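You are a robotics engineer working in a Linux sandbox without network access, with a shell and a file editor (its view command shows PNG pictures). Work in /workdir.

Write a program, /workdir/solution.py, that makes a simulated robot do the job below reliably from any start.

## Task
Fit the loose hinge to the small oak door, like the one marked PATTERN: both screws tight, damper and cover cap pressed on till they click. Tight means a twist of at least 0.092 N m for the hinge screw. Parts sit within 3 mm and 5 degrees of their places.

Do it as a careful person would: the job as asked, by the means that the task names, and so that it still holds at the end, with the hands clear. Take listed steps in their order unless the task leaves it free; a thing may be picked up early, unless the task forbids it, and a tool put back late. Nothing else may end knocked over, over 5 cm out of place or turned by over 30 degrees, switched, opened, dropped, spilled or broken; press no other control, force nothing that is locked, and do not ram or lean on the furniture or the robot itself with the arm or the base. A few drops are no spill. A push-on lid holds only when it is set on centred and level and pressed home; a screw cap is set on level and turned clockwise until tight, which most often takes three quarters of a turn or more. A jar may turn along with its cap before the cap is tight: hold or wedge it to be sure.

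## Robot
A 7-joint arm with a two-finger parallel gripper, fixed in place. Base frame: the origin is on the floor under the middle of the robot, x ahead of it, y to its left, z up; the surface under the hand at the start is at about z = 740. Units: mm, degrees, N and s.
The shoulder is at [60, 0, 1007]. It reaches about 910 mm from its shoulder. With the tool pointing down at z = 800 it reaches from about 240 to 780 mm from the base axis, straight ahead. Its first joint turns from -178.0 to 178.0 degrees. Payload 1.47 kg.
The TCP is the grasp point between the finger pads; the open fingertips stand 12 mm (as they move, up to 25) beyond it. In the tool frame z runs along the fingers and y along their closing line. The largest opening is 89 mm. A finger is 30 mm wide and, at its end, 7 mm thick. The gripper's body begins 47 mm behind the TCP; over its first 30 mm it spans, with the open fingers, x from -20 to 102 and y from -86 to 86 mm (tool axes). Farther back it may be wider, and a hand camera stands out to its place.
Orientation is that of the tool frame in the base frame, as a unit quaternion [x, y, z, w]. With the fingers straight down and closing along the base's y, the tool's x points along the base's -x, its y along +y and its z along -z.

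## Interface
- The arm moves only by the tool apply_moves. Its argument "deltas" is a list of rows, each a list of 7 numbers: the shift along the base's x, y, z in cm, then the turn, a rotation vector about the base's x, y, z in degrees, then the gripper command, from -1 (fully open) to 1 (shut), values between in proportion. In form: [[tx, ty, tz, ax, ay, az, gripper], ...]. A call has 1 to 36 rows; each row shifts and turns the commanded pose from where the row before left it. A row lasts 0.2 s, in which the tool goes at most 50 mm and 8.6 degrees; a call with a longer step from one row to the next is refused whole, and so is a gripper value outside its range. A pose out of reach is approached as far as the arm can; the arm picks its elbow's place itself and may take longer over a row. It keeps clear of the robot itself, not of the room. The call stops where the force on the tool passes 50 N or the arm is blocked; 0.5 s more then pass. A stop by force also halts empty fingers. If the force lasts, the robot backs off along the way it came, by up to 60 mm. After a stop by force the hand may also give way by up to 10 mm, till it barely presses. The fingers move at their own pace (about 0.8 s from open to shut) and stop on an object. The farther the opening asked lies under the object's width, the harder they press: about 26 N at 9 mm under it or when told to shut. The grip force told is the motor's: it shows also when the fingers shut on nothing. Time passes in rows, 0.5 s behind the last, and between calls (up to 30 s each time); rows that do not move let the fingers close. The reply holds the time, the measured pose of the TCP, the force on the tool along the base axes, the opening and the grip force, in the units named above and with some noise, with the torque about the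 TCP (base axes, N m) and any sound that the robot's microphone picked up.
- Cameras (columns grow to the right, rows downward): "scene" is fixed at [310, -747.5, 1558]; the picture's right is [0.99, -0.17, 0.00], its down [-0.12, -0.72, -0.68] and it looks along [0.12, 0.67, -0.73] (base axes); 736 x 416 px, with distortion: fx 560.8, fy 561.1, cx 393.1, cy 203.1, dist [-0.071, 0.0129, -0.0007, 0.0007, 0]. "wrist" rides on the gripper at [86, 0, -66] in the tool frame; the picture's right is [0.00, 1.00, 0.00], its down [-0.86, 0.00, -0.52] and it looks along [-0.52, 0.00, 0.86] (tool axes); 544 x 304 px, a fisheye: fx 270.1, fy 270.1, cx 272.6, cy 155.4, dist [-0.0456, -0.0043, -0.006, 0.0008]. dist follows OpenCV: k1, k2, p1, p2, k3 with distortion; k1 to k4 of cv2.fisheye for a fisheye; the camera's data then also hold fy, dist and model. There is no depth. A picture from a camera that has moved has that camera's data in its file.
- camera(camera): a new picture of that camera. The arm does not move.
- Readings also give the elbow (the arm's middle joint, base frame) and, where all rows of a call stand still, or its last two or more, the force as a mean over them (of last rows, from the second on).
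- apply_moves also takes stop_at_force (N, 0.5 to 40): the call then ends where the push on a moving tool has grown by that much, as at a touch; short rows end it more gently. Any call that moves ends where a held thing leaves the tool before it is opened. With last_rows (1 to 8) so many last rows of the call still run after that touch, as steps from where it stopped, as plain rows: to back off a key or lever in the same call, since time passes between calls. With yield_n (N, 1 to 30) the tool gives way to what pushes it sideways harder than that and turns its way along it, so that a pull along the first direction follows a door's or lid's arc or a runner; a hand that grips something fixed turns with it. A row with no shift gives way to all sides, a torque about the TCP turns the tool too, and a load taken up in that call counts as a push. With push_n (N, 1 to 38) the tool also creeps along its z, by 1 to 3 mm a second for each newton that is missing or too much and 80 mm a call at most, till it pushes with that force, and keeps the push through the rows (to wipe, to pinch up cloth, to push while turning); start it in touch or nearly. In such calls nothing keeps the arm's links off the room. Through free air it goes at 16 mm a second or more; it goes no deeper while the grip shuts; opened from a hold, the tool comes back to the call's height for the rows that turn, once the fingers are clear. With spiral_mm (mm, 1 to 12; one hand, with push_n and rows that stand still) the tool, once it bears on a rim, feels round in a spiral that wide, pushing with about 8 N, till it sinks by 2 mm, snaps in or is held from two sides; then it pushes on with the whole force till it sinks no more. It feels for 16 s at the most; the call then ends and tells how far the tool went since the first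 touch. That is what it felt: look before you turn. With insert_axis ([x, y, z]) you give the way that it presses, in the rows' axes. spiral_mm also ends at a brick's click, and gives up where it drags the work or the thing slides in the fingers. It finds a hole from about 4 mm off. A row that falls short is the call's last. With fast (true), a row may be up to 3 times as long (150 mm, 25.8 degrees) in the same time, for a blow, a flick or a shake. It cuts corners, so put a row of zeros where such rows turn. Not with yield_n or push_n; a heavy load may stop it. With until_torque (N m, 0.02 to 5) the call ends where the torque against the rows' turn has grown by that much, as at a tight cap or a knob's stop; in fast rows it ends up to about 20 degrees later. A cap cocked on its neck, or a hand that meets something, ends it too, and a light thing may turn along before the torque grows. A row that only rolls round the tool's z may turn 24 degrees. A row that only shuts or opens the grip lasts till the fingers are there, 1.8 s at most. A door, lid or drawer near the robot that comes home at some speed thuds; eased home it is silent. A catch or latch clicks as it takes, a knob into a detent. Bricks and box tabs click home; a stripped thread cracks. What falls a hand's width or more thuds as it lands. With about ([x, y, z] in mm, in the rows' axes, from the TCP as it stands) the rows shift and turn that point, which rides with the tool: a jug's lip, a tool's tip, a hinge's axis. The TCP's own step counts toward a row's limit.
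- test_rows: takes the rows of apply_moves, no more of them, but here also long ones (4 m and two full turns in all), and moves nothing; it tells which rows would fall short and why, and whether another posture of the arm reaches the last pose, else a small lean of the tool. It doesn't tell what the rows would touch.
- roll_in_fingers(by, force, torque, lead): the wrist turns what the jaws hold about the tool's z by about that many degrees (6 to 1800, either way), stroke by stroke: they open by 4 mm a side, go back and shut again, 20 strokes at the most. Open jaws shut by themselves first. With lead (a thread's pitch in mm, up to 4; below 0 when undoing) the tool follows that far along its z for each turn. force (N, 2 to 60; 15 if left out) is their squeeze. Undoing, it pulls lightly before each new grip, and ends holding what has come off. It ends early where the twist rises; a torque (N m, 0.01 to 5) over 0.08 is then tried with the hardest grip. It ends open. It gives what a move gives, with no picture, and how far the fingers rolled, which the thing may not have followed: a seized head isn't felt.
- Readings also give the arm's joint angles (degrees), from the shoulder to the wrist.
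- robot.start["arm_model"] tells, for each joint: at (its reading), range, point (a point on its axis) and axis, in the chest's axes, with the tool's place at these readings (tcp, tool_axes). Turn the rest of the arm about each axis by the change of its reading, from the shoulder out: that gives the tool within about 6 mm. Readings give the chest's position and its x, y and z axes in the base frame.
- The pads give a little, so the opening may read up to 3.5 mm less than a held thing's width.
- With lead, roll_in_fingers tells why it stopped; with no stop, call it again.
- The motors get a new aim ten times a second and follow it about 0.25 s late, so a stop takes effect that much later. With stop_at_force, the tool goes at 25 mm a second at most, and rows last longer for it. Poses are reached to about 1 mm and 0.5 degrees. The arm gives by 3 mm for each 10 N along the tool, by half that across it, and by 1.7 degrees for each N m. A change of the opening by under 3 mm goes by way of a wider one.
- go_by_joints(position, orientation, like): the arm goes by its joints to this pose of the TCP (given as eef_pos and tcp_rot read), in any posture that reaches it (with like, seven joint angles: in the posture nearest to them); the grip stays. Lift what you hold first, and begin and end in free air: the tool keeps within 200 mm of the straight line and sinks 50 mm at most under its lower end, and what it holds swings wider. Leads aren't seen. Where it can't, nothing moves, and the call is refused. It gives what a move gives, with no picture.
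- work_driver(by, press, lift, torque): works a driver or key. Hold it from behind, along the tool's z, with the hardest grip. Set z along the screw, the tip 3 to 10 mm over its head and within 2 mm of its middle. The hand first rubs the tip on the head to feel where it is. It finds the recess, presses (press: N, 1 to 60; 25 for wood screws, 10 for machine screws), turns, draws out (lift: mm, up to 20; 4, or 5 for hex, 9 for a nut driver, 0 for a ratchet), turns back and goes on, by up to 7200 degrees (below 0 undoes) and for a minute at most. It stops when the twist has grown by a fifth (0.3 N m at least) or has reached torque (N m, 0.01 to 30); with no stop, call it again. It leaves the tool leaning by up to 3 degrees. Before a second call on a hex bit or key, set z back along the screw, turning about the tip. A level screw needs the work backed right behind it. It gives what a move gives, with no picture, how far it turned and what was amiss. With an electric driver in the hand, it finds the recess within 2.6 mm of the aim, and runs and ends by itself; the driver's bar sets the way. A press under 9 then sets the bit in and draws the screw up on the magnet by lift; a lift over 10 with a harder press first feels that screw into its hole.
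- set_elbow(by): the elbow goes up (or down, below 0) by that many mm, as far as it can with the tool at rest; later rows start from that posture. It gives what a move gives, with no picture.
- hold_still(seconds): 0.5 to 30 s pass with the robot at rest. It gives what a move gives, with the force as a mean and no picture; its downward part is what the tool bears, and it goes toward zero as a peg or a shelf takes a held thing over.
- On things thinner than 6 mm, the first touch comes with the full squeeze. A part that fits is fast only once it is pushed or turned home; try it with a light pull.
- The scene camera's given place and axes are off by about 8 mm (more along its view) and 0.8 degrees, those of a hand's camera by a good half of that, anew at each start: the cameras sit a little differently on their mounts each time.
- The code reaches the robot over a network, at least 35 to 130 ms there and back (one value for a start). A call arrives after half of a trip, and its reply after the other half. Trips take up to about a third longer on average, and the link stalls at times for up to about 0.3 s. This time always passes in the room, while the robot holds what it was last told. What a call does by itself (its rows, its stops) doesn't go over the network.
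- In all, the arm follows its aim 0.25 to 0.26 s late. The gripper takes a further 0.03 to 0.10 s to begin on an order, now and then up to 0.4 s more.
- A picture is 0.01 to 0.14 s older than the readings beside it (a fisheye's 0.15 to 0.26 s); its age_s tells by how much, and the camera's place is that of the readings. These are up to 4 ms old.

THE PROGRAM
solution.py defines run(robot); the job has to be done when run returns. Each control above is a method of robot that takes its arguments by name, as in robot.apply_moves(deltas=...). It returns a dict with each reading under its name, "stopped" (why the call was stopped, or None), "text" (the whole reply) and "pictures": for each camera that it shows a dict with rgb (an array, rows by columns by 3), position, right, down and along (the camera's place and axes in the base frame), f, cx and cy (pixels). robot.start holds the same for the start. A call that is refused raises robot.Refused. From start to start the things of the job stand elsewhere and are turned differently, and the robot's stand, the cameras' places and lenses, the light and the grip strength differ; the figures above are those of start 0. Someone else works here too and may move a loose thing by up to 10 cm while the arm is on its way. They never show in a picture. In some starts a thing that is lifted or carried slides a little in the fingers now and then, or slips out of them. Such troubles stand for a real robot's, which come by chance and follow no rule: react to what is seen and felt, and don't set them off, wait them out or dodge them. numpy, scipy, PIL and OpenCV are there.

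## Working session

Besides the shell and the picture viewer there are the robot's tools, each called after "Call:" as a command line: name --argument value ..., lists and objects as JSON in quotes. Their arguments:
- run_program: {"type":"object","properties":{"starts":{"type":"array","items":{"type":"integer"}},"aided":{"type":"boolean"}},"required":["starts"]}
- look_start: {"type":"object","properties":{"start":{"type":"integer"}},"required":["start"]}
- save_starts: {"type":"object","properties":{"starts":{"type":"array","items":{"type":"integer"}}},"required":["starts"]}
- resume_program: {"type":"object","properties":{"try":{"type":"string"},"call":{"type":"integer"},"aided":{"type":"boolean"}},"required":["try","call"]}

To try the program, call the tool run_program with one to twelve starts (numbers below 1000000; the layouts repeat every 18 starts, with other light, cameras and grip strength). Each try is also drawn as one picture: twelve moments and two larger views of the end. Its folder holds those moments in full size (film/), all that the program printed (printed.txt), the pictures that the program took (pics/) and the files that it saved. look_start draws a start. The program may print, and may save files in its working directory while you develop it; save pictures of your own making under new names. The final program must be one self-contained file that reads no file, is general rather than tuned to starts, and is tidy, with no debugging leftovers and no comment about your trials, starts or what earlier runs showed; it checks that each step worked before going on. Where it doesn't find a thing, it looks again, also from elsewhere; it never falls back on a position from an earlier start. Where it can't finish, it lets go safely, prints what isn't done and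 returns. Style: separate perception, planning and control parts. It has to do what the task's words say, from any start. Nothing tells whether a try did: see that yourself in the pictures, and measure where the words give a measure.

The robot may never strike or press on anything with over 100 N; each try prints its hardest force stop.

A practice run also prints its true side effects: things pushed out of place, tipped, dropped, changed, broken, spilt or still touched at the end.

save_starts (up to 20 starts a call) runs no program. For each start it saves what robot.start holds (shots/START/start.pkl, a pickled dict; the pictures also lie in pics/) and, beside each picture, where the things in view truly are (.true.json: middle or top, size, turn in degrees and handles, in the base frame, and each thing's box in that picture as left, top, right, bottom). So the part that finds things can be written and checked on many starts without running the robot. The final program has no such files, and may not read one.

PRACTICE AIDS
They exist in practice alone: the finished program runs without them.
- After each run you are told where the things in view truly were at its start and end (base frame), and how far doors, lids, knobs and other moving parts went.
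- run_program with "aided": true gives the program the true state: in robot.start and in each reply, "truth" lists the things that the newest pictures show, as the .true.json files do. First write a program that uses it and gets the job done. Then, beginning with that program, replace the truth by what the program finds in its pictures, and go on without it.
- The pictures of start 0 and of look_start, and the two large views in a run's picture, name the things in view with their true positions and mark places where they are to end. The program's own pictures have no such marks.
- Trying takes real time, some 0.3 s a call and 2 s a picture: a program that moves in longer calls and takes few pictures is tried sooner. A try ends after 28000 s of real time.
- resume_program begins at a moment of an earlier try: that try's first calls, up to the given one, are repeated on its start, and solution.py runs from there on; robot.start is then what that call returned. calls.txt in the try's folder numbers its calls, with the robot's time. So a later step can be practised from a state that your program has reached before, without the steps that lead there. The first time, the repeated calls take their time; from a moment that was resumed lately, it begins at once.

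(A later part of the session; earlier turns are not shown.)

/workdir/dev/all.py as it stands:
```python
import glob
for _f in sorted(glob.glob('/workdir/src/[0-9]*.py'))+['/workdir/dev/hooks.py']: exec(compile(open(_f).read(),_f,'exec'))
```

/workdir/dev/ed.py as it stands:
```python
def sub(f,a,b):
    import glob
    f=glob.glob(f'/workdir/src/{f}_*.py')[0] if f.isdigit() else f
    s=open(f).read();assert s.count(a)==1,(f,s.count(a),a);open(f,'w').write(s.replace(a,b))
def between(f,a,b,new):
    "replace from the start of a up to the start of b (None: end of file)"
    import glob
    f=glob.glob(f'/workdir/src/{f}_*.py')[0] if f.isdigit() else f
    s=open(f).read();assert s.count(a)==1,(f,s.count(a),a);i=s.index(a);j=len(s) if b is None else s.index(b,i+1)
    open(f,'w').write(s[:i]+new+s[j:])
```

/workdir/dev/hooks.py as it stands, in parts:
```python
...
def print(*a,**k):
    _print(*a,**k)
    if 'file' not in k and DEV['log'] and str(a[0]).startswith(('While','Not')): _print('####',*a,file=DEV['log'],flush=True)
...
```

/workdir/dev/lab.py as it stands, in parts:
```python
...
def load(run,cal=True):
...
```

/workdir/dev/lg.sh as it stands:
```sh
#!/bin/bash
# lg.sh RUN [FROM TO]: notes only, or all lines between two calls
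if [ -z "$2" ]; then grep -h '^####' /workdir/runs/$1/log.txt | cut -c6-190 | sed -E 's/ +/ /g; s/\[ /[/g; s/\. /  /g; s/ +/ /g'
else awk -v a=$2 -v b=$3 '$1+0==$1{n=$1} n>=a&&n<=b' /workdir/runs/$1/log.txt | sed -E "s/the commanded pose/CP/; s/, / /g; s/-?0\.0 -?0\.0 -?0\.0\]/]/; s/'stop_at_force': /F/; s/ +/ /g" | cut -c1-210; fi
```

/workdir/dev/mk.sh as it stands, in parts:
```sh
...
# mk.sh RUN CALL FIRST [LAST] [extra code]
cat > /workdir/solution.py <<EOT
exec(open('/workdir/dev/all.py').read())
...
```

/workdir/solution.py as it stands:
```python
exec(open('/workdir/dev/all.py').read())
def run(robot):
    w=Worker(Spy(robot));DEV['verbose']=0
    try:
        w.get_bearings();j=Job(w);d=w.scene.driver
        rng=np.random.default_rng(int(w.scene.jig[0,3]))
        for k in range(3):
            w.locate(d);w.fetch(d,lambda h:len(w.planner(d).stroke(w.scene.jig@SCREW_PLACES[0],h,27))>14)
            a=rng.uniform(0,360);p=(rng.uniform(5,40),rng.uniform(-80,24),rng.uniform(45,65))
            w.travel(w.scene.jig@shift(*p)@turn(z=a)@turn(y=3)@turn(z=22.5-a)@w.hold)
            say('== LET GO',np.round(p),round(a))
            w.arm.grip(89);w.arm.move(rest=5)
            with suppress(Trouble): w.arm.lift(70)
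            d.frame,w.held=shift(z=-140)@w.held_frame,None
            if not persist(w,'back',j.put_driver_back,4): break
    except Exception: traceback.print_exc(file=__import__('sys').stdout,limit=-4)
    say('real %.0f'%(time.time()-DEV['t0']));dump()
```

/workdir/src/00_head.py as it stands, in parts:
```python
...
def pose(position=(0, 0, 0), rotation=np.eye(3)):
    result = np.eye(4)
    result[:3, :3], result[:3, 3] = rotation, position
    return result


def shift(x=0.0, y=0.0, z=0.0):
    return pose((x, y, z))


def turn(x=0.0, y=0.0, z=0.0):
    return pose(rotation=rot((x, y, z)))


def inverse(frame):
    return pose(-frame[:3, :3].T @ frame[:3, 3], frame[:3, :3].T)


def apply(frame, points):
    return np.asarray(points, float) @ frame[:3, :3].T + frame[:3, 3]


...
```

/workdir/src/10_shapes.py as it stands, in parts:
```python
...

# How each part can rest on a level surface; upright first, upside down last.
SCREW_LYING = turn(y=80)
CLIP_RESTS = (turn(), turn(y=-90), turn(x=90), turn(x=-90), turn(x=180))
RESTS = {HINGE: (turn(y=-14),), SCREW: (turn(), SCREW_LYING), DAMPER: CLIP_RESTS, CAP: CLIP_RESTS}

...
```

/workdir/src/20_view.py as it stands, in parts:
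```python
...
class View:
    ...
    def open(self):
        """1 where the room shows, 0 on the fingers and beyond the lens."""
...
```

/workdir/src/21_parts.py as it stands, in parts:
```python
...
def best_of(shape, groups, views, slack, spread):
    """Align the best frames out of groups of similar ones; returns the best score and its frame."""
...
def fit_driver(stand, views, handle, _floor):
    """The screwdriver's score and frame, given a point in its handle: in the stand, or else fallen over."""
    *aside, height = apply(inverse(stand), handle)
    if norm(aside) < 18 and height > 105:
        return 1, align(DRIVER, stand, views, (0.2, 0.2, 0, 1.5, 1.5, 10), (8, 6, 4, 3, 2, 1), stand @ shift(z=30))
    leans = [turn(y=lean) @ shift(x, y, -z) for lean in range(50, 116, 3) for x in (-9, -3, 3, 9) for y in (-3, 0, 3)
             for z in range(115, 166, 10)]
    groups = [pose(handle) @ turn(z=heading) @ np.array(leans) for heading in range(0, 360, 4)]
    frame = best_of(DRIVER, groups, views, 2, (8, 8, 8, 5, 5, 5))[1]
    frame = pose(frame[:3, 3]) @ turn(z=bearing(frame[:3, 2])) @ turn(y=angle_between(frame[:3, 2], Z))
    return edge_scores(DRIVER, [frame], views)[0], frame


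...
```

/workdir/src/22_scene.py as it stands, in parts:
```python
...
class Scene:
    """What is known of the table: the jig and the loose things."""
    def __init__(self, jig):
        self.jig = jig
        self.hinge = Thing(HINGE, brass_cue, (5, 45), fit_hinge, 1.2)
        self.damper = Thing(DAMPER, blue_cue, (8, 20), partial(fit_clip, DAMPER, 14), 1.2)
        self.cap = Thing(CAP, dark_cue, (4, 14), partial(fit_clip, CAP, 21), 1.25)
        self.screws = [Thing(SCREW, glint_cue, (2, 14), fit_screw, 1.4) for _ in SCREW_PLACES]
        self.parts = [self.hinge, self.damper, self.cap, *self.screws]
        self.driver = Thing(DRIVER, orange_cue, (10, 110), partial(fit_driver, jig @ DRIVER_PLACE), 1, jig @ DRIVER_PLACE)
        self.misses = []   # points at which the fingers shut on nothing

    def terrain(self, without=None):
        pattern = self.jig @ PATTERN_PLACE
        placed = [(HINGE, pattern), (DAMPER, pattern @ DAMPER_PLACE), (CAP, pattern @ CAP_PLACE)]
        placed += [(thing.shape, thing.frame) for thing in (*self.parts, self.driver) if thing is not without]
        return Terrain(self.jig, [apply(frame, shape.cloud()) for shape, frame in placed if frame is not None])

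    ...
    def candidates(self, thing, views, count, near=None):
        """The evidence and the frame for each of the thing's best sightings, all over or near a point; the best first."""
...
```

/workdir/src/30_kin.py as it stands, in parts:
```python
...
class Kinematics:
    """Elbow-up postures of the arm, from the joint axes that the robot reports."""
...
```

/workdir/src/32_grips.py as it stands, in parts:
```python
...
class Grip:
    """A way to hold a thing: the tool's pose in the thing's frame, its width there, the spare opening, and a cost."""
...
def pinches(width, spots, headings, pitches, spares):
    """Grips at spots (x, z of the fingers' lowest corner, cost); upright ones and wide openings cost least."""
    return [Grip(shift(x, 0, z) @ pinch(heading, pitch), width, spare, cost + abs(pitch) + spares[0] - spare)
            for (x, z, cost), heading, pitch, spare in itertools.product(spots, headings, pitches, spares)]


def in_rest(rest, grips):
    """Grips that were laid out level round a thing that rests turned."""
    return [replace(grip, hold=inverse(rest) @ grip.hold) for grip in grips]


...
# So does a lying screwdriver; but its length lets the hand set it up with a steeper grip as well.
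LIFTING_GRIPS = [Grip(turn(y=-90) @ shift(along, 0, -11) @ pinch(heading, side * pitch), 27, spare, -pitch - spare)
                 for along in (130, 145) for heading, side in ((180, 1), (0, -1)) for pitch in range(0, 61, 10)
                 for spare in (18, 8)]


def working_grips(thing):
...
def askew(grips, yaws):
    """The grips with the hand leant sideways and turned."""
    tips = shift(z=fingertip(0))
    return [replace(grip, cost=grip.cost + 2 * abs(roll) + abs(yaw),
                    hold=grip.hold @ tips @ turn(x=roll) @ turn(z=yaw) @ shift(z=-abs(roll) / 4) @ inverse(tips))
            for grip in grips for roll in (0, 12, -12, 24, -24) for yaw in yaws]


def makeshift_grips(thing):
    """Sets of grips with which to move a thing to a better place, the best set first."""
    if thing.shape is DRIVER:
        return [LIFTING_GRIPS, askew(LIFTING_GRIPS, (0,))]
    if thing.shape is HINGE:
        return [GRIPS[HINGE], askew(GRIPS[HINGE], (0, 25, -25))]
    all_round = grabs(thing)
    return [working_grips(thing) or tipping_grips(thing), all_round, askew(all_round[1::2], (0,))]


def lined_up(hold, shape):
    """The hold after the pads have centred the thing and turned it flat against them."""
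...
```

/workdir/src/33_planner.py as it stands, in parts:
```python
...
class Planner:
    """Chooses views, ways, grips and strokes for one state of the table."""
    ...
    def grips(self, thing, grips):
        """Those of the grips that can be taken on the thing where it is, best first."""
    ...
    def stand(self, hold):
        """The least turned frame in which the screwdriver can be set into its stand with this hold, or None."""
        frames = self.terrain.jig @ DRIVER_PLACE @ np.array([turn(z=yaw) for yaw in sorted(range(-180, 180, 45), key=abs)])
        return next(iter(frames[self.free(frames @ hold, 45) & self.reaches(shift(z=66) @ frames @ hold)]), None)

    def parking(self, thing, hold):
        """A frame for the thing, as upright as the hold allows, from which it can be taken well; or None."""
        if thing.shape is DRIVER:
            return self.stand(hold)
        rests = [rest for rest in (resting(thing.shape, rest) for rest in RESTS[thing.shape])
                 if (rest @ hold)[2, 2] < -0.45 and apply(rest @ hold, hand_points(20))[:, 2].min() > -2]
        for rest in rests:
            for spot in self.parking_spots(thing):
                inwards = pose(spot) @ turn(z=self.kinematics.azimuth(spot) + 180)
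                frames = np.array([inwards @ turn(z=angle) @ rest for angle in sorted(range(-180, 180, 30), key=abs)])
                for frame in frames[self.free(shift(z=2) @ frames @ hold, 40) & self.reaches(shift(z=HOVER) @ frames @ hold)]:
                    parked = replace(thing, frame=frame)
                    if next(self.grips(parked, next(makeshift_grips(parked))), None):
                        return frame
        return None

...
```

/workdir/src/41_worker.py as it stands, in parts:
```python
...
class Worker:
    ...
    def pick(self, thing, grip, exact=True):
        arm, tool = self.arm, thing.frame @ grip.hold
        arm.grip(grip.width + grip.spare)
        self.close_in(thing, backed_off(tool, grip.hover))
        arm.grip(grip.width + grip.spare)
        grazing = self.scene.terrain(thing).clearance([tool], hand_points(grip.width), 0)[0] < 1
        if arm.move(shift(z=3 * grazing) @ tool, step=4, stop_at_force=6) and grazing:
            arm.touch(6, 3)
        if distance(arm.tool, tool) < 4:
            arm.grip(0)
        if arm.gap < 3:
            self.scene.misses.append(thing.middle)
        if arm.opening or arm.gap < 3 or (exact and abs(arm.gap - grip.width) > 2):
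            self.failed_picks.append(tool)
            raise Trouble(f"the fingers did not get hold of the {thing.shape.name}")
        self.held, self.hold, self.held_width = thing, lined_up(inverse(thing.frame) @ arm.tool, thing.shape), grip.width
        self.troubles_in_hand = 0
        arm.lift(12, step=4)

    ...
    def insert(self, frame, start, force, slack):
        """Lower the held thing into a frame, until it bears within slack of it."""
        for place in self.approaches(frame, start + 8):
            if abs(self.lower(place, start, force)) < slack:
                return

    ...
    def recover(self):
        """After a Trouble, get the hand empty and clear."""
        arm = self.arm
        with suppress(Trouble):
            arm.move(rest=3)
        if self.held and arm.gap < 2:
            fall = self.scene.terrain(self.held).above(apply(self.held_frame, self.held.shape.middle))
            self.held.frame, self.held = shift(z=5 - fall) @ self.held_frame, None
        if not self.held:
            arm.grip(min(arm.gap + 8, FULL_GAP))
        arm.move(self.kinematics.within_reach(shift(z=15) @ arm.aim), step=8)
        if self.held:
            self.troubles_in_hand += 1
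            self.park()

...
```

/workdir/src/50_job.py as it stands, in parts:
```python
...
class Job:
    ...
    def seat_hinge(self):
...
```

View /workdir/pics/m.png

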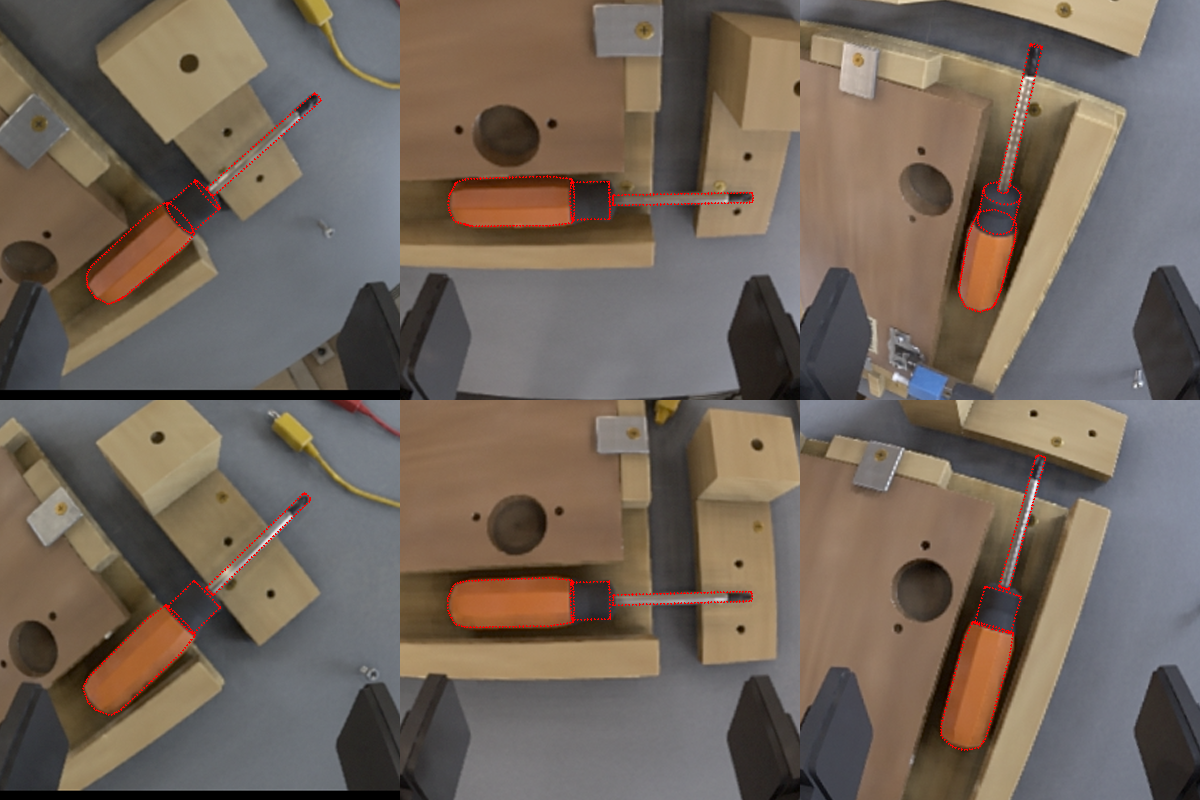

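```bash
cd /workdir && python - <<'E'
import sys;sys.path.insert(0,'dev')
from ed import *
sub('10','''SCREW_LYING = turn(y=80)''','''SCREW_LYING, DRIVER_LYING = turn(y=80), turn(y=90)''')
sub('10','''CAP: CLIP_RESTS}''','''CAP: CLIP_RESTS, DRIVER: (DRIVER_LYING,)}''')
sub('10','# How each part can rest','# How each thing can rest')
between('21','    leans = [turn(y=lean)','    frame = pose(frame[:3, 3])','''    leans = [turn(y=lean) @ shift(x, y, -z) for lean in range(50, 116, 4) for x in (-8, 0, 8) for y in (-3, 0, 3)
             for z in range(115, 166, 10)]
    groups = np.array([pose(handle) @ turn(z=heading) @ np.array(leans) for heading in range(0, 360, 4)])
    frame = max((best_of(DRIVER, third, views, 2, (8, 8, 8, 5, 5, 5)) for third in np.split(groups, 3)), key=score_of)[1]
''')
sub('22','partial(fit_driver, jig @ DRIVER_PLACE), 1,','partial(fit_driver, jig @ DRIVER_PLACE), 1.35,')
sub('32','Grip(turn(y=-90) @ shift(along','Grip(inverse(DRIVER_LYING) @ shift(along')
sub('32','''                 for spare in (18, 8)]
''','''                 for spare in (18, 8)]
SHAFT_GRIPS = in_rest(DRIVER_LYING, pinches(6, [(62, -7, 0), (62, -4, 5), (45, -7, 20)], (0, 180), PITCHES, (12, 7)))
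''')
sub('32','return [LIFTING_GRIPS, askew(LIFTING_GRIPS, (0,))]','return [LIFTING_GRIPS, SHAFT_GRIPS, askew(LIFTING_GRIPS + SHAFT_GRIPS, (0,))]')
sub('33','''        if thing.shape is DRIVER:
''','''        if thing.shape is DRIVER and hold[2, 3] > HANDLE[:, 2].min():
''')
sub('33','next(makeshift_grips(parked))','makeshift_grips(parked)[0]')
sub('41','if arm.gap < 3:','if arm.gap < 1.5:')
sub('41','or arm.gap < 3 or','or arm.gap < 1.5 or')
sub('41','and arm.gap < 2:','and arm.gap < 1.5:')
E
cat > t7.py <<'E'
exec(open('dev/lab.py').read())
import warnings;warnings.simplefilter('ignore')
for L,(jig,out) in pickle.load(open('dev/frames.pkl','rb')).items():
    if len(sys.argv)>1 and str(L) not in sys.argv: continue
    K=Kinematics(pickle.load(open(f'shots/{L}/start.pkl','rb')));S=Scene(jig)
    for i,fr in out: S.parts[i].frame=fr
    S.hinge.frame=jig@HINGE_PLACE
    for s,p in zip(S.screws,SCREW_PLACES): s.frame=jig@p
    d=S.driver;P=Planner(K,S.terrain(d))
    print(L,'stand',''.join('x' if P.stand(g.hold) is not None else '.' for g in LIFTING_GRIPS[:28:2]),end=' ')
    for spot,h,lean in (((-43,-50,25),90,90),((-43,70,25),90,100),((70,80,43),30,90),((-130,-20,14),190,105),((170,0,14),0,100),((-20,-200,14),250,95)):
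        d.frame=jig@shift(*spot)@turn(z=h)@turn(y=lean)@shift(z=-138);t=time.time();hist=''
        for k in range(4):
            for how,G in enumerate(makeshift_grips(d)):
                g=next((g for g in P.grips(d,G) if P.parking(d,lined_up(g.hold,DRIVER)) is not None),None)
                if g: break
            if not g: hist+='FAIL';break
            hist+=str(how);d.frame=P.parking(d,lined_up(g.hold,DRIVER))
            if d.upright: break
        print(hist,'%.0fs'%(time.time()-t),end=' | ')
    print()
E
python t7.py; python - <<'E'
exec(open('dev/lab.py').read())
for s in (2,15):
    V,jig=load(f'runs/027_start{s}');S=Scene(jig)
    views=[v for v in V if 'leads' in v.tag][:4];t=time.time()
    print([(round(e,2),apply(inverse(jig)@f,DRIVER.middle).round()) for e,f in S.candidates(S.driver,views,3)],time.time()-t)
E
```

```text
0 stand xxxxxxxxxxxxxx 10 0s | FAIL 0s | 0 0s | 0 0s | FAIL 0s | 2 0s | 
1 stand xxxxxxxxxxxxxx 10 0s | FAIL 0s | 0 0s | 0 0s | FAIL 0s | 2 0s | 
2 stand xxxxxxxxxxxxxx 10 0s | FAIL 0s | 0 0s | 0 0s | FAIL 0s | 0 0s | 
3 stand .xxxxx.xxxxxx. 10 1s | FAIL 0s | 0 0s | 0 0s | FAIL 0s | FAIL 0s | 
4 stand xxxxxxxxxxxxxx 10 0s | FAIL 0s | 0 0s | FAIL 0s | FAIL 0s | FAIL 0s | 
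5 stand xxxxxxxxxxxxxx 10 0s | FAIL 0s | 0 0s | 0 0s | FAIL 0s | 0 0s | 
6 stand xxxxxxxxxxxxxx 10 0s | FAIL 0s | 0 0s | 0 0s | FAIL 0s | 0 0s | 
7 stand xxxxxxxxxxxxxx 10 0s | FAIL 0s | 0 0s | 0 0s | 0 0s | 0 0s | 
8 stand xxxxxxxxxxxxxx 10 0s | FAIL 0s | 0 0s | 0 0s | FAIL 0s | FAIL 0s | 
9 stand xxxxxxxxxxxxxx 10 0s | FAIL 0s | 0 0s | 0 0s | FAIL 0s | 0 0s | 
10 stand xxxxxxxxxxxxxx 10 0s | FAIL 0s | 0 0s | 0 0s | 2 0s | 0 0s | 
11 stand xxxxxxxxxxxxxx 10 0s | FAIL 0s | 0 0s | 0 0s | FAIL 0s | 0 0s | 
12 stand xxxxxxxxxxxxxx 10 0s | FAIL 0s | 0 0s | 0 0s | 0 0s | 0 0s | 
13 stand xxxxxxxxxxxxxx 10 0s | FAIL 0s | 0 0s | 0 0s | FAIL 0s | 2 0s | 
14 stand xxxxxxxxxxxxxx 10 0s | FAIL 0s | 0 0s | 0 0s | FAIL 0s | 2 0s | 
15 stand .xxxxx.xxxxxxx 10 1s | FAIL 0s | 0 0s | 0 0s | FAIL 0s | FAIL 0s | 
17 stand xxxxxxxxxxxxxx 10 0s | FAIL 0s | 0 0s | 0 0s | 2 0s | 0 0s | 
[(np.float64(1.68), array([-44., -45.,  26.])), (np.float64(1.63), array([-44., -45.,  26.])), (np.float64(1.19), array([-42., -45.,  34.]))] 17.329514026641846
[(np.float64(1.63), array([-42.,  -9.,  26.])), (np.float64(1.21), array([-41.,  -8.,  31.])), (np.float64(0.91), array([-52.,  87.,  35.]))] 15.469892263412476
```

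```bash
cd /workdir && python - <<'E'
import sys;sys.path.insert(0,'dev')
from ed import *
sub('32','''pinches(6, [(62, -7, 0), (62, -4, 5), (45, -7, 20)], (0, 180), PITCHES, (12, 7)))''','''pinches(6, [(x, z, 3 * z - x) for x in (64, 55, 40, 25) for z in (-7, -4, -2)],
                                            (0, 180), PITCHES, (12, 7)))''')
sub('solution.py',"int(w.scene.jig[0,3])","int(w.scene.jig[0,3]*1000)")
sub('solution.py',"d=w.scene.driver","d=w.scene.driver;j.seat_hinge()")
E
python -c "import mujoco" ; python -c "import pybullet"
```

```text
Traceback (most recent call last):
  File "<string>", line 1, in <module>
    import pybullet
ModuleNotFoundError: No module named 'pybullet'
```

Call:
run_program --starts '[13,2,15,10]' --aided true

```text
start 13: the program ran to its end; ended at 693 s after 438 calls; force stops 0; side effects: none; picture: runs/028_start13/film.png
truly, at the start (base frame, mm): loose cup hinge middle [631.0, 17.0, 755.0], turned -38.0 degrees; hinge screw middle [454.0, -476.0, 748.0], turned -156.0 degrees; clip-on damper middle [529.0, -11.0, 750.0], turned 73.0 degrees; hinge cover cap middle [417.0, -149.0, 746.0], turned -116.0 degrees; orange cross screwdriver middle [639.0, -455.0, 833.0], turned 0.0 degrees
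truly, at the end (base frame, mm): loose cup hinge middle [568.0, -325.0, 776.0], turned -90.0 degrees; hinge screw middle [445.0, -449.0, 743.0], turned 177.0 degrees; hinge screw middle [490.0, -170.0, 743.0], turned 128.0 degrees; clip-on damper middle [529.0, -11.0, 750.0], turned 73.0 degrees; hinge cover cap middle [317.0, -99.0, 746.0], turned -90.0 degrees; orange cross screwdriver middle [639.0, -453.0, 833.0], turned 135.0 degrees; yellow plug middle [612.0, -541.0, 746.0], turned -176.0 degrees; red plug middle [613.0, -600.0, 746.0], turned -135.0 degrees; red link lead middle [555.0, -712.0, 743.0]; red plug middle [616.0, -824.0, 746.0], turned 143.0 degrees
/workdir/dev/hooks.py:43: UserWarning: Gimbal lock detected. Setting third angle to zero since it is not possible to uniquely determine all angles.
  r=old(*a,**k);fn(r,*a,**k);return r

start 2: the program ran to its end; ended at 548 s after 332 calls; force stops 0; side effects: none; picture: runs/028_start2/film.png
truly, at the start (base frame, mm): loose cup hinge middle [690.0, 367.0, 762.0], turned -65.0 degrees; hinge screw middle [442.0, 134.0, 748.0], turned -41.0 degrees; hinge screw middle [716.0, -67.0, 743.0], turned -15.0 degrees; clip-on damper middle [480.0, 366.0, 750.0], turned -15.0 degrees; hinge cover cap middle [556.0, 391.0, 746.0], turned -169.0 degrees; orange cross screwdriver middle [639.0, -105.0, 833.0], turned 0.0 degrees; yellow plug middle [696.0, -71.0, 746.0], turned 155.0 degrees; red plug middle [613.0, -250.0, 746.0], turned -135.0 degrees; red link lead middle [555.0, -362.0, 743.0]
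truly, at the end (base frame, mm): loose cup hinge middle [568.0, 24.0, 776.0], turned -88.0 degrees; hinge screw middle [716.0, -67.0, 743.0], turned -15.0 degrees; clip-on damper middle [480.0, 366.0, 750.0], turned -15.0 degrees; hinge cover cap middle [556.0, 391.0, 746.0], turned -169.0 degrees; orange cross screwdriver middle [639.0, -107.0, 833.0], turned -45.0 degrees; yellow plug middle [696.0, -71.0, 746.0], turned 155.0 degrees; red plug middle [613.0, -250.0, 746.0], turned -135.0 degrees; red link lead middle [555.0, -362.0, 743.0]; red plug middle [616.0, -474.0, 746.0], turned 143.0 degrees

start 15: the program ran to its end; ended at 658 s after 342 calls; force stops 0; side effects: hinge driver is still touched; picture: runs/028_start15/film.png
truly, at the start (base frame, mm): loose cup hinge middle [703.0, 130.0, 751.0], turned -116.0 degrees; hinge screw middle [603.0, -425.0, 748.0], turned 60.0 degrees; hinge screw middle [465.0, -314.0, 748.0], turned -111.0 degrees; clip-on damper middle [441.0, -60.0, 750.0], turned 106.0 degrees; hinge cover cap middle [660.0, 6.0, 746.0], turned 137.0 degrees
truly, at the end (base frame, mm): loose cup hinge middle [667.0, -288.0, 776.0], turned -46.0 degrees; hinge screw middle [603.0, -425.0, 748.0], turned 60.0 degrees; hinge screw middle [465.0, -314.0, 748.0], turned -111.0 degrees; clip-on damper middle [441.0, -60.0, 750.0], turned 106.0 degrees; orange cross screwdriver middle [777.0, -309.0, 753.0], turned -44.0 degrees; yellow plug middle [850.0, -410.0, 746.0], turned -131.0 degrees; red plug middle [893.0, -451.0, 746.0], turned -90.0 degrees; red link lead middle [931.0, -571.0, 743.0]; red plug middle [1054.0, -607.0, 746.0], turned -172.0 degrees
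/workdir/dev/hooks.py:43: UserWarning: Gimbal lock detected. Setting third angle to zero since it is not possible to uniquely determine all angles.
  r=old(*a,**k);fn(r,*a,**k);return r
While trying to back: the fingers did not get hold of the screwdriver.
While trying to back: the fingers did not get hold of the screwdriver.
While trying to back: the fingers did not get hold of the screwdriver.
While trying to back: it slipped out of the fingers.

start 10: the program ran to its end; ended at 552 s after 330 calls; force stops 0; side effects: none; picture: runs/028_start10/film.png
truly, at the start (base frame, mm): loose cup hinge middle [352.0, -51.0, 751.0], turned -33.0 degrees; hinge screw middle [395.0, -155.0, 748.0], turned -116.0 degrees; hinge screw middle [637.0, -317.0, 748.0], turned -38.0 degrees; clip-on damper middle [417.0, 163.0, 750.0], turned -32.0 degrees; hinge cover cap middle [486.0, 184.0, 746.0], turned -177.0 degrees; orange cross screwdriver middle [589.0, -305.0, 833.0], turned 0.0 degrees; yellow plug middle [562.0, -391.0, 746.0], turned -176.0 degrees; red plug middle [563.0, -450.0, 746.0], turned -135.0 degrees; red link lead middle [505.0, -562.0, 743.0]
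truly, at the end (base frame, mm): loose cup hinge middle [518.0, -175.0, 776.0], turned -90.0 degrees; hinge screw middle [395.0, -155.0, 748.0], turned -116.0 degrees; hinge screw middle [648.0, -339.0, 743.0], turned -13.0 degrees; clip-on damper middle [417.0, 163.0, 750.0], turned -32.0 degrees; hinge cover cap middle [486.0, 184.0, 746.0], turned -177.0 degrees; orange cross screwdriver middle [589.0, -306.0, 833.0], turned -1.0 degrees; yellow plug middle [562.0, -391.0, 746.0], turned -176.0 degrees; red plug middle [563.0, -450.0, 746.0], turned -135.0 degrees; red link lead middle [505.0, -562.0, 743.0]; red plug middle [566.0, -674.0, 746.0], turned 143.0 degrees
```

```bash
cd /workdir; for s in 13 2 15 10; do dev/lg.sh 028_start$s | sed 's/screwdriver/D/' | sed -n '/LET GO/,$p' | cut -c1-130 | head -60; echo; done
```

```text
[102] == LET GO [36 -24 62.] 107
[105] == back clock 160.2 real 162
[116] examine D at [34 -18 78.] none true [-147.2 169.1 12.8] yaw -156 tilt 90
[128] cands D 1.40 [-146 166 16.] 1.38 [-147 168 14.] 1.37 [-147 169 14.] 1.29 [-147 169 14.]
[137] examine D at [-146 166 16.] 1.69 [114.1 89.9 -180 ] mid [-147.1 169 14 ] true [-147.2 169.1 12.8] yaw -156 tilt 90
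[137] grip D (array([-14., 0., 145., -0., -90., 0.]), 27, 8, -8)
[142] shows D True 1.14 mid [-147.1 169 14 ] true [-147.2 169.1 12.8] yaw -156 tilt 90
[148] shows D True 0.55 mid [35 -132.2 160.1] true [38.8 -131 157.8] yaw -135 tilt 2
[150] lower D 55.4 [0.91 -0.21] 
[152] lower D 58.1 [-0.44 -0.06] 
[155] lower D 58.1 [0.88 -0.06] 
[158] lower D 58.0 [0.42 0.17] 
[161] lower D 58.3 [0.67 1.5 ] 
[165] hold D change [3.9 0 -7.1 -0 -1 0 ] mid [8.3 92.8 134.8] true [10.8 94 134.8] yaw -135 tilt 3
[169] lower D 53.5 [0.23 1.01] 
[171] lower D 53.6 [-0.39 -0.1 ] 
[174] lower D 53.6 [-0.71 -0.12] 
[177] lower D 53.4 [0.12 0.07] 
[180] lower D 53.2 [-0.26 -0.41] 
[183] lower D 53.6 [1.08 -0.45] 
[186] lower D 53.5 [0.57 0.55] 
[189] lower D 53.6 [0.58 -0.57] 
[192] lower D 53.4 [1.11 -1.5 ] 
[195] lower D 53.5 [0.28 0.93] 
[198] lower D 53.4 [0.75 -0.41] 
[201] lower D 53.6 [1.55 -0.32] 
[205] hold D change [0.2 0 -0 0 0 0 ] mid [6.7 91.1 142.4] true [8.8 92 142.8] yaw -135 tilt 1
[209] lower D 47.6 [-0.41 -0.19] 
[211] lower D 47.5 [-0.47 -0.09] 
[214] lower D 47.6 [-0.43 -0.41] 
[217] lower D 47.5 [-0.54 -0.06] 
[220] lower D 47.3 [-0.22 -0.98] 
[223] lower D -0.6 [0.43 0 ] 
[241] examine D at [35 -131 92.] 1.84 [23.2 -1.7 0.9] mid [34.3 -131.4 93 ] true [34.8 -131 92.8] yaw -135 tilt 2
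[256] examine D at [34 -131 93.] 1.84 [23.2 -1.6 0.9] mid [34.2 -131.4 93 ] true [34.8 -131 92.8] yaw -135 tilt 2
[256] grip D (array([-1.8, 1.8, 139.7, -45 , -15 , -0 ]), 27, 18, 15)
[262] shows D True 0.73 mid [34.2 -131.4 93 ] true [34.8 -131 92.8] yaw -135 tilt 2
[266] == LET GO [16 -58 60.] 224
[269] == back clock 407.4 real 354
[282] examine D at [12 -62 77.] none true [-96.2 -207.9 12.8] yaw -131 tilt 90
[294] cands D 1.47 [-97 -207 14.] 1.39 [-97 -207 14.] 0.91 [-94 -204 22.] 0.82 [-94 -204 22.]
[303] examine D at [-97 -207 14.] 1.47 [-41.3 89.6 180 ] mid [-97.4 -207.1 14.1] true [-96.2 -207.9 12.8] yaw -131 tilt 90
[303] grip D (array([-14.5, -0 , 139.2, 180 , 30 , -0 ]), 27, 18, -78)
[308] shows D True 1.06 mid [-97.4 -207.1 14.1] true [-96.2 -207.9 12.8] yaw -131 tilt 90
[312] REFUSED go_by_joints it found no way there; nothing moved
[316] shows D True 0.93 mid [36 -130.7 160.6] true [36.8 -130 159.8] yaw -180 tilt 0
[318] lower D 0.8 [0.4 -0.11] 
[336] examine D at [36 -130 94.] 1.84 [22.2 -0.2 1.4] mid [35.9 -131.4 93 ] true [36.8 -131 92.8] yaw 179 tilt 1
[351] examine D at [36 -131 93.] 1.84 [22.8 -0.1 1.4] mid [35.9 -131.3 93 ] true [36.8 -131 92.8] yaw 179 tilt 1
[351] grip D (array([-1.8, 1.8, 139.7, -45 , -15 , -0 ]), 27, 18, 15)
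[357] shows D True 0.76 mid [35.9 -131.3 93 ] true [36.8 -131 92.8] yaw 179 tilt 1
[361] == LET GO [13 -66 64.] 74
[364] == back clock 554.5 real 477
[375] examine D at [15 -62 83.] 0.27 [178.5 72.4 180 ] mid [-33.5 -55 159.8] true [39.8 51 43.8] yaw -95 tilt 90
[387] cands D 1.73 [39 51 45.] 1.67 [39 51 45.] 1.61 [39 51 45.] 1.53 [39 51 45.]
[396] examine D at [39 51 45.] 1.62 [-4.9 89.4 -180 ] mid [39 51.1 44.3] true [39.8 51 43.8] yaw -95 tilt 90
[396] grip D (array([-14.5, -0 , 139.2, 180 , 30 , -0 ]), 27, 18, -78)
[401] shows D True 1.11 mid [39 51.1 44.3] true [39.8 51 43.8] yaw -95 tilt 90
[409] shows D True 0.61 mid [33.7 -127.6 161.2] true [32.8 -127 155.8] yaw 135 tilt 0
[411] lower D 53.4 [0.32 1 ] 

[96] == LET GO [13 -14 51.] 239
[99] == back clock 146.8 real 154
[108] examine D at [9 -19 67.] none true [-240.4 -227.9 13.1] yaw 117 tilt 90
[120] cands D 1.33 [-237 -227 15.] 1.32 [-235 -226 18.] 1.09 [-228 -224 22.] 0.98 [-221 -223 29.]
[129] examine D at [-237 -227 15.] 1.63 [-152.5 89.5 -180 ] mid [-239.4 -227.3 13.9] true [-240.4 -227.9 13.1] yaw 117 tilt 90
[129] grip D (array([-14.5, -0 , 139.2, 180 , 30 , -0 ]), 27, 18, -78)
[134] shows D True 1.16 mid [-239.4 -227.3 13.9] true [-240.4 -227.9 13.1] yaw 117 tilt 90
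[140] shows D True 0.93 mid [35.6 -129.9 161.6] true [35.6 -129.7 161.1] yaw 90 tilt 1
[142] lower D 0.5 [0.95 0.37] 
[156] examine D at [36 -129 94.] 1.83 [26.4 -1.1 -0.6] mid [34.3 -129.9 93 ] true [34.6 -129.7 93.1] yaw 90 tilt 1
[167] examine D at [34 -130 93.] 1.83 [26.1 -1.1 -0.5] mid [34.3 -129.9 93 ] true [34.6 -129.7 93.1] yaw 90 tilt 1
[167] grip D (array([0., 0., 140., -45., 0., -0.]), 27, 18, 0)
[173] shows D True 0.83 mid [34.3 -129.9 93 ] true [34.6 -129.7 93.1] yaw 90 tilt 1
[177] == LET GO [16 22 60.] 120
[180] == back clock 268.4 real 254
[189] examine D at [15 27 77.] 0.69 [172.6 87.7 180 ] mid [-83.2 112.8 71.7] true [-100.6 118.2 63.1] yaw 92 tilt 105
[201] cands D 1.74 [-100 118 62.] 1.72 [-100 118 62.] 1.55 [-100 118 62.] 1.48 [-100 118 62.]
[210] examine D at [-100 118 62.] 1.70 [175.7 74.4 -180 ] mid [-99.4 118 63 ] true [-100.6 118.2 63.1] yaw 92 tilt 105
[210] grip D (array([-18.2, 0 , 134.5, 0 , -60 , -0 ]), 27, 18, -48)
[215] shows D True 1.00 mid [-99.4 118 63 ] true [-100.6 118.2 63.1] yaw 92 tilt 105
[221] shows D True 0.79 mid [34.9 -130.6 160.6] true [35.6 -130.7 160.1] yaw 89 tilt 1
[223] lower D 52.3 [-0.38 0.89] 
[225] lower D 1.0 [0.09 -0.11] 
[239] examine D at [35 -130 94.] 1.83 [29 0.3 0.5] mid [36.2 -130.3 93 ] true [36.6 -130.7 93.1] yaw 89 tilt 0
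[250] examine D at [36 -130 93.] 1.84 [25 -0.1 0.3] mid [35.7 -130.3 93 ] true [36.6 -130.7 93.1] yaw 89 tilt 0
[250] grip D (array([0., 0., 140., -45., 0., -0.]), 27, 18, 0)
[256] shows D True 0.81 mid [35.7 -130.3 93 ] true [36.6 -130.7 93.1] yaw 89 tilt 0
[260] == LET GO [37 -39 64.] 46
[263] == back clock 421.3 real 394
[272] examine D at [39 -38 82.] none true [288.5 -1.5 13.1] yaw 131 tilt 90
[284] cands D 1.72 [288 -2 14.] 1.67 [288 -2 14.] 1.61 [288 -2 14.] 1.49 [288 -2 14.]
[293] examine D at [288 -2 14.] 1.68 [41.1 89.6 -180 ] mid [288 -2.2 14 ] true [288.5 -1.5 13.1] yaw 131 tilt 90
[293] grip D (array([-14.5, -0 , 139.2, 180 , 30 , -0 ]), 27, 18, -78)
[298] shows D True 1.16 mid [288 -2.2 14 ] true [288.5 -1.5 13.1] yaw 131 tilt 90
[305] shows D True 0.80 mid [35.7 -128.3 161.2] true [36.6 -128.7 160.1] yaw -45 tilt 0
[307] lower D 47.8 [-0.15 0.99] 
[309] lower D 48.6 [0.25 0.23] 
[312] lower D 48.8 [-0.88 -0.92] 
[315] lower D 48.8 [-0.16 0.11] 
[318] lower D 0.8 [0.3 -0.46] 
[332] examine D at [36 -129 94.] 1.83 [26 -1.8 1.1] mid [34.3 -131.8 93 ] true [34.6 -131.7 93.1] yaw -45 tilt 2
[332] real 528

[102] == LET GO [11 -32 53.] 47
[105] == back clock 162.6 real 162
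[114] examine D at [16 -26 71.] none true [-12.8 147.8 62.5] yaw -2 tilt 105
[127] cands D 1.82 [-13 147 63.] 1.77 [-13 147 63.] 1.03 [-16 144 67.] 0.97 [-18 144 70.]
[136] examine D at [-13 147 63.] 1.72 [93.5 75.2 180 ] mid [-13.4 146.8 62.7] true [-12.8 147.8 62.5] yaw -2 tilt 105
[136] grip D (array([-16.2, 0 , 131.2, 0 , -80 , -0 ]), 27, 18, -28)
[141] shows D True 0.93 mid [-13.4 146.8 62.7] true [-12.8 147.8 62.5] yaw -2 tilt 105
[147] shows D True 0.96 mid [34.3 -129.4 161.3] true [34.9 -130 160.5] yaw 89 tilt 0
[149] lower D 0.6 [-0.71 0.02] 
[165] examine D at [35 -130 94.] 1.83 [21.2 0.9 0.7] mid [36.7 -130.4 93 ] true [37 -130.7 92.5] yaw 89 tilt 1
[176] examine D at [37 -130 93.] 1.83 [21.2 0.9 0.7] mid [36.7 -130.3 93 ] true [37 -130.7 92.5] yaw 89 tilt 1
[176] grip D (array([0 , 5 , 138.7, -90 , -30 , 0 ]), 27, 18, 30)
[182] shows D True 0.98 mid [36.7 -130.3 93 ] true [37 -130.7 92.5] yaw 89 tilt 1
[186] == LET GO [20 -64 50.] 5
[189] == back clock 307.8 real 288
[202] examine D at [22 -64 66.] 1.49 [-178.4 89.7 180 ] mid [27.8 -91.8 14.3] true [27 -91.1 12.5] yaw -89 tilt 90
[202] grip D None
[202] grip D None
[202] grip D (array([-25.4, 5.8, 40 , -12 , -90 , 0 ]), 6, 12, -22)
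[206] shows D True 0.90 mid [27.8 -91.8 14.3] true [27 -91.1 12.5] yaw -89 tilt 90
While trying to back: the fingers did not get hold of the D.
[222] examine D at [28 -92 14.] 1.35 [-178.8 89 180 ] mid [28 -92.4 12.9] true [26.3 -91.9 12.5] yaw -89 tilt 90
[234] cands D 1.33 [28 -92 14.] 1.30 [28 -92 15.] 0.97 [28 -92 24.] 0.76 [30 -94 25.]
[243] examine D at [28 -92 14.] 1.45 [-178.9 88.5 180 ] mid [27.7 -92.3 14.4] true [26.3 -91.9 12.5] yaw -89 tilt 90
[243] grip D None
[243] grip D None
[243] grip D (array([-25.4, 5.8, 40 , 168 , 90 , 0 ]), 6, 12, -22)
[248] shows D True 0.83 mid [27.7 -92.3 14.4] true [26.3 -91.9 12.5] yaw -89 tilt 90
While trying to back: the fingers did not get hold of the D.
[264] examine D at [28 -92 14.] 1.32 [-178.5 89.3 180 ] mid [28 -91.8 13.5] true [26.3 -91.9 12.5] yaw -89 tilt 90
[276] cands D 1.32 [28 -92 14.] 1.27 [28 -92 15.] 0.90 [29 -92 23.] 0.79 [30 -94 25.]
[285] examine D at [28 -92 14.] 1.47 [-178.8 88.7 -180 ] mid [27.7 -92.1 14.2] true [26.3 -91.9 12.5] yaw -89 tilt 90
[285] grip D None
[285] grip D None
[285] grip D (array([-27.6, 5.8, 38.3, 180 , -80 , 168 ]), 6, 12, -12)
[289] shows D True 0.96 mid [27.7 -92.1 14.2] true [26.3 -91.9 12.5] yaw -89 tilt 90
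While trying to back: the fingers did not get hold of the D.
[305] examine D at [28 -92 14.] 1.32 [-178.5 89.3 180 ] mid [27.9 -91.9 12.9] true [26.3 -91.9 12.5] yaw -89 tilt 90
[317] cands D 1.32 [28 -92 14.] 1.19 [27 -93 17.] 0.94 [30 -92 23.] 0.77 [29 -94 25.]
[326] examine D at [28 -92 14.] 1.31 [-178.8 89 180 ] mid [27.9 -92.2 12.9] true [26.3 -91.9 12.5] yaw -89 tilt 90
[335] examine D at [27 -93 17.] 1.39 [-178.5 89.6 180 ] mid [27.6 -92.1 14.3] true [26.3 -91.9 12.5] yaw -89 tilt 90
[335] grip D None
[335] grip D None
[335] grip D (array([-27.6, 5.8, 38.3, 0 , 80 , -168 ]), 6, 12, -12)
[340] shows D True 0.79 mid [27.6 -92.1 14.3] true [26.3 -91.9 12.5] yaw -89 tilt 90
While trying to back: it slipped out of the fingers.
[342] real 649

[103] == LET GO [27 -1 47.] 311
[106] == back clock 156.1 real 150
[115] examine D at [30 -4 64.] none true [170.8 -187.6 13.1] yaw 51 tilt 90
[127] cands D 1.76 [171 -187 15.] 1.72 [171 -187 15.] 1.31 [169 -185 15.] 0.84 [161 -158 36.]
[138] examine D at [171 -187 15.] 1.58 [-39 89.7 180 ] mid [170.4 -187 14.2] true [170.8 -187.6 13.1] yaw 51 tilt 90
[138] grip D (array([-18.2, -0 , 134.5, 180 , 60 , -0 ]), 27, 18, -48)
[143] shows D True 0.98 mid [170.4 -187 14.2] true [170.8 -187.6 13.1] yaw 51 tilt 90
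[151] shows D True 0.69 mid [35.5 -130.7 161.4] true [35.8 -130.7 160.1] yaw -135 tilt 0
[153] lower D 0.8 [-0.21 -0.64] 
[167] examine D at [35 -131 94.] 1.84 [22.8 0.9 -0.7] mid [36.2 -128.8 93 ] true [36.8 -128.7 93.1] yaw -135 tilt 1
[178] examine D at [36 -129 93.] 1.83 [25.6 1 -1 ] mid [36 -128.5 93 ] true [36.8 -128.7 93.1] yaw -135 tilt 1
[178] grip D (array([0., 0., 140., -45., 0., -0.]), 27, 18, 0)
[184] shows D True 0.78 mid [36 -128.5 93 ] true [36.8 -128.7 93.1] yaw -135 tilt 1
[188] == LET GO [26 -3 47.] 34
[191] == back clock 303.2 real 275
[200] examine D at [31 -0 63.] none true [292.7 18.4 13.1] yaw 94 tilt 90
[212] cands D 1.71 [291 19 14.] 1.59 [292 19 14.] 1.57 [291 19 14.] 0.88 [276 12 24.]
[221] examine D at [291 19 14.] 1.64 [3.8 89.6 -180 ] mid [291.3 18.1 13.8] true [292.7 18.4 13.1] yaw 94 tilt 90
[221] grip D (array([-16.6, -0 , 137.8, 180 , 40 , -0 ]), 27, 18, -68)
[226] shows D True 1.14 mid [291.3 18.1 13.8] true [292.7 18.4 13.1] yaw 94 tilt 90
[234] shows D True 0.86 mid [35.8 -130.2 161.5] true [35.8 -130.7 161.1] yaw -135 tilt 0
[236] lower D 1.2 [-0.79 -0.15] 
[250] examine D at [35 -130 94.] 1.83 [24.1 -0.9 0.4] mid [34.8 -130.7 93 ] true [34.8 -130.7 93.1] yaw -135 tilt 1
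[259] examine D at [35 -131 93.] 1.83 [21.8 -0.6 0.5] mid [35 -130.7 93 ] true [34.8 -130.7 93.1] yaw -135 tilt 1
[259] grip D (array([0., 0., 140., -45., 0., -0.]), 27, 18, 0)
[265] shows D True 0.78 mid [35 -130.7 93 ] true [34.8 -130.7 93.1] yaw -135 tilt 1
[270] == LET GO [34 -63 52.] 211
[273] == back clock 437.1 real 391
[282] examine D at [29 -64 69.] none true [-91.2 -172.7 13.1] yaw 29 tilt 90
[294] cands D 1.36 [-92 -172 14.] 1.36 [-92 -172 14.] 1.28 [-92 -172 14.] 0.84 [-92 -169 14.]
[303] examine D at [-92 -172 14.] 1.55 [-61.2 89.6 180 ] mid [-92 -172.4 13.7] true [-91.2 -172.7 13.1] yaw 29 tilt 90
[303] grip D (array([-17.8, -0 , 151.2, 180 , 50 , -0 ]), 27, 18, -58)
[308] shows D True 1.07 mid [-92 -172.4 13.7] true [-91.2 -172.7 13.1] yaw 29 tilt 90
[314] shows D True 0.87 mid [33.8 -131.6 161.2] true [33.8 -131.7 161.1] yaw 0 tilt 0
[316] lower D 0.5 [-0.22 -0.16] 
[330] examine D at [35 -130 94.] 1.83 [21.2 -1.1 -0.1] mid [34.4 -130.3 93 ] true [34.8 -130.7 93.1] yaw -1 tilt 1
[330] real 508
```

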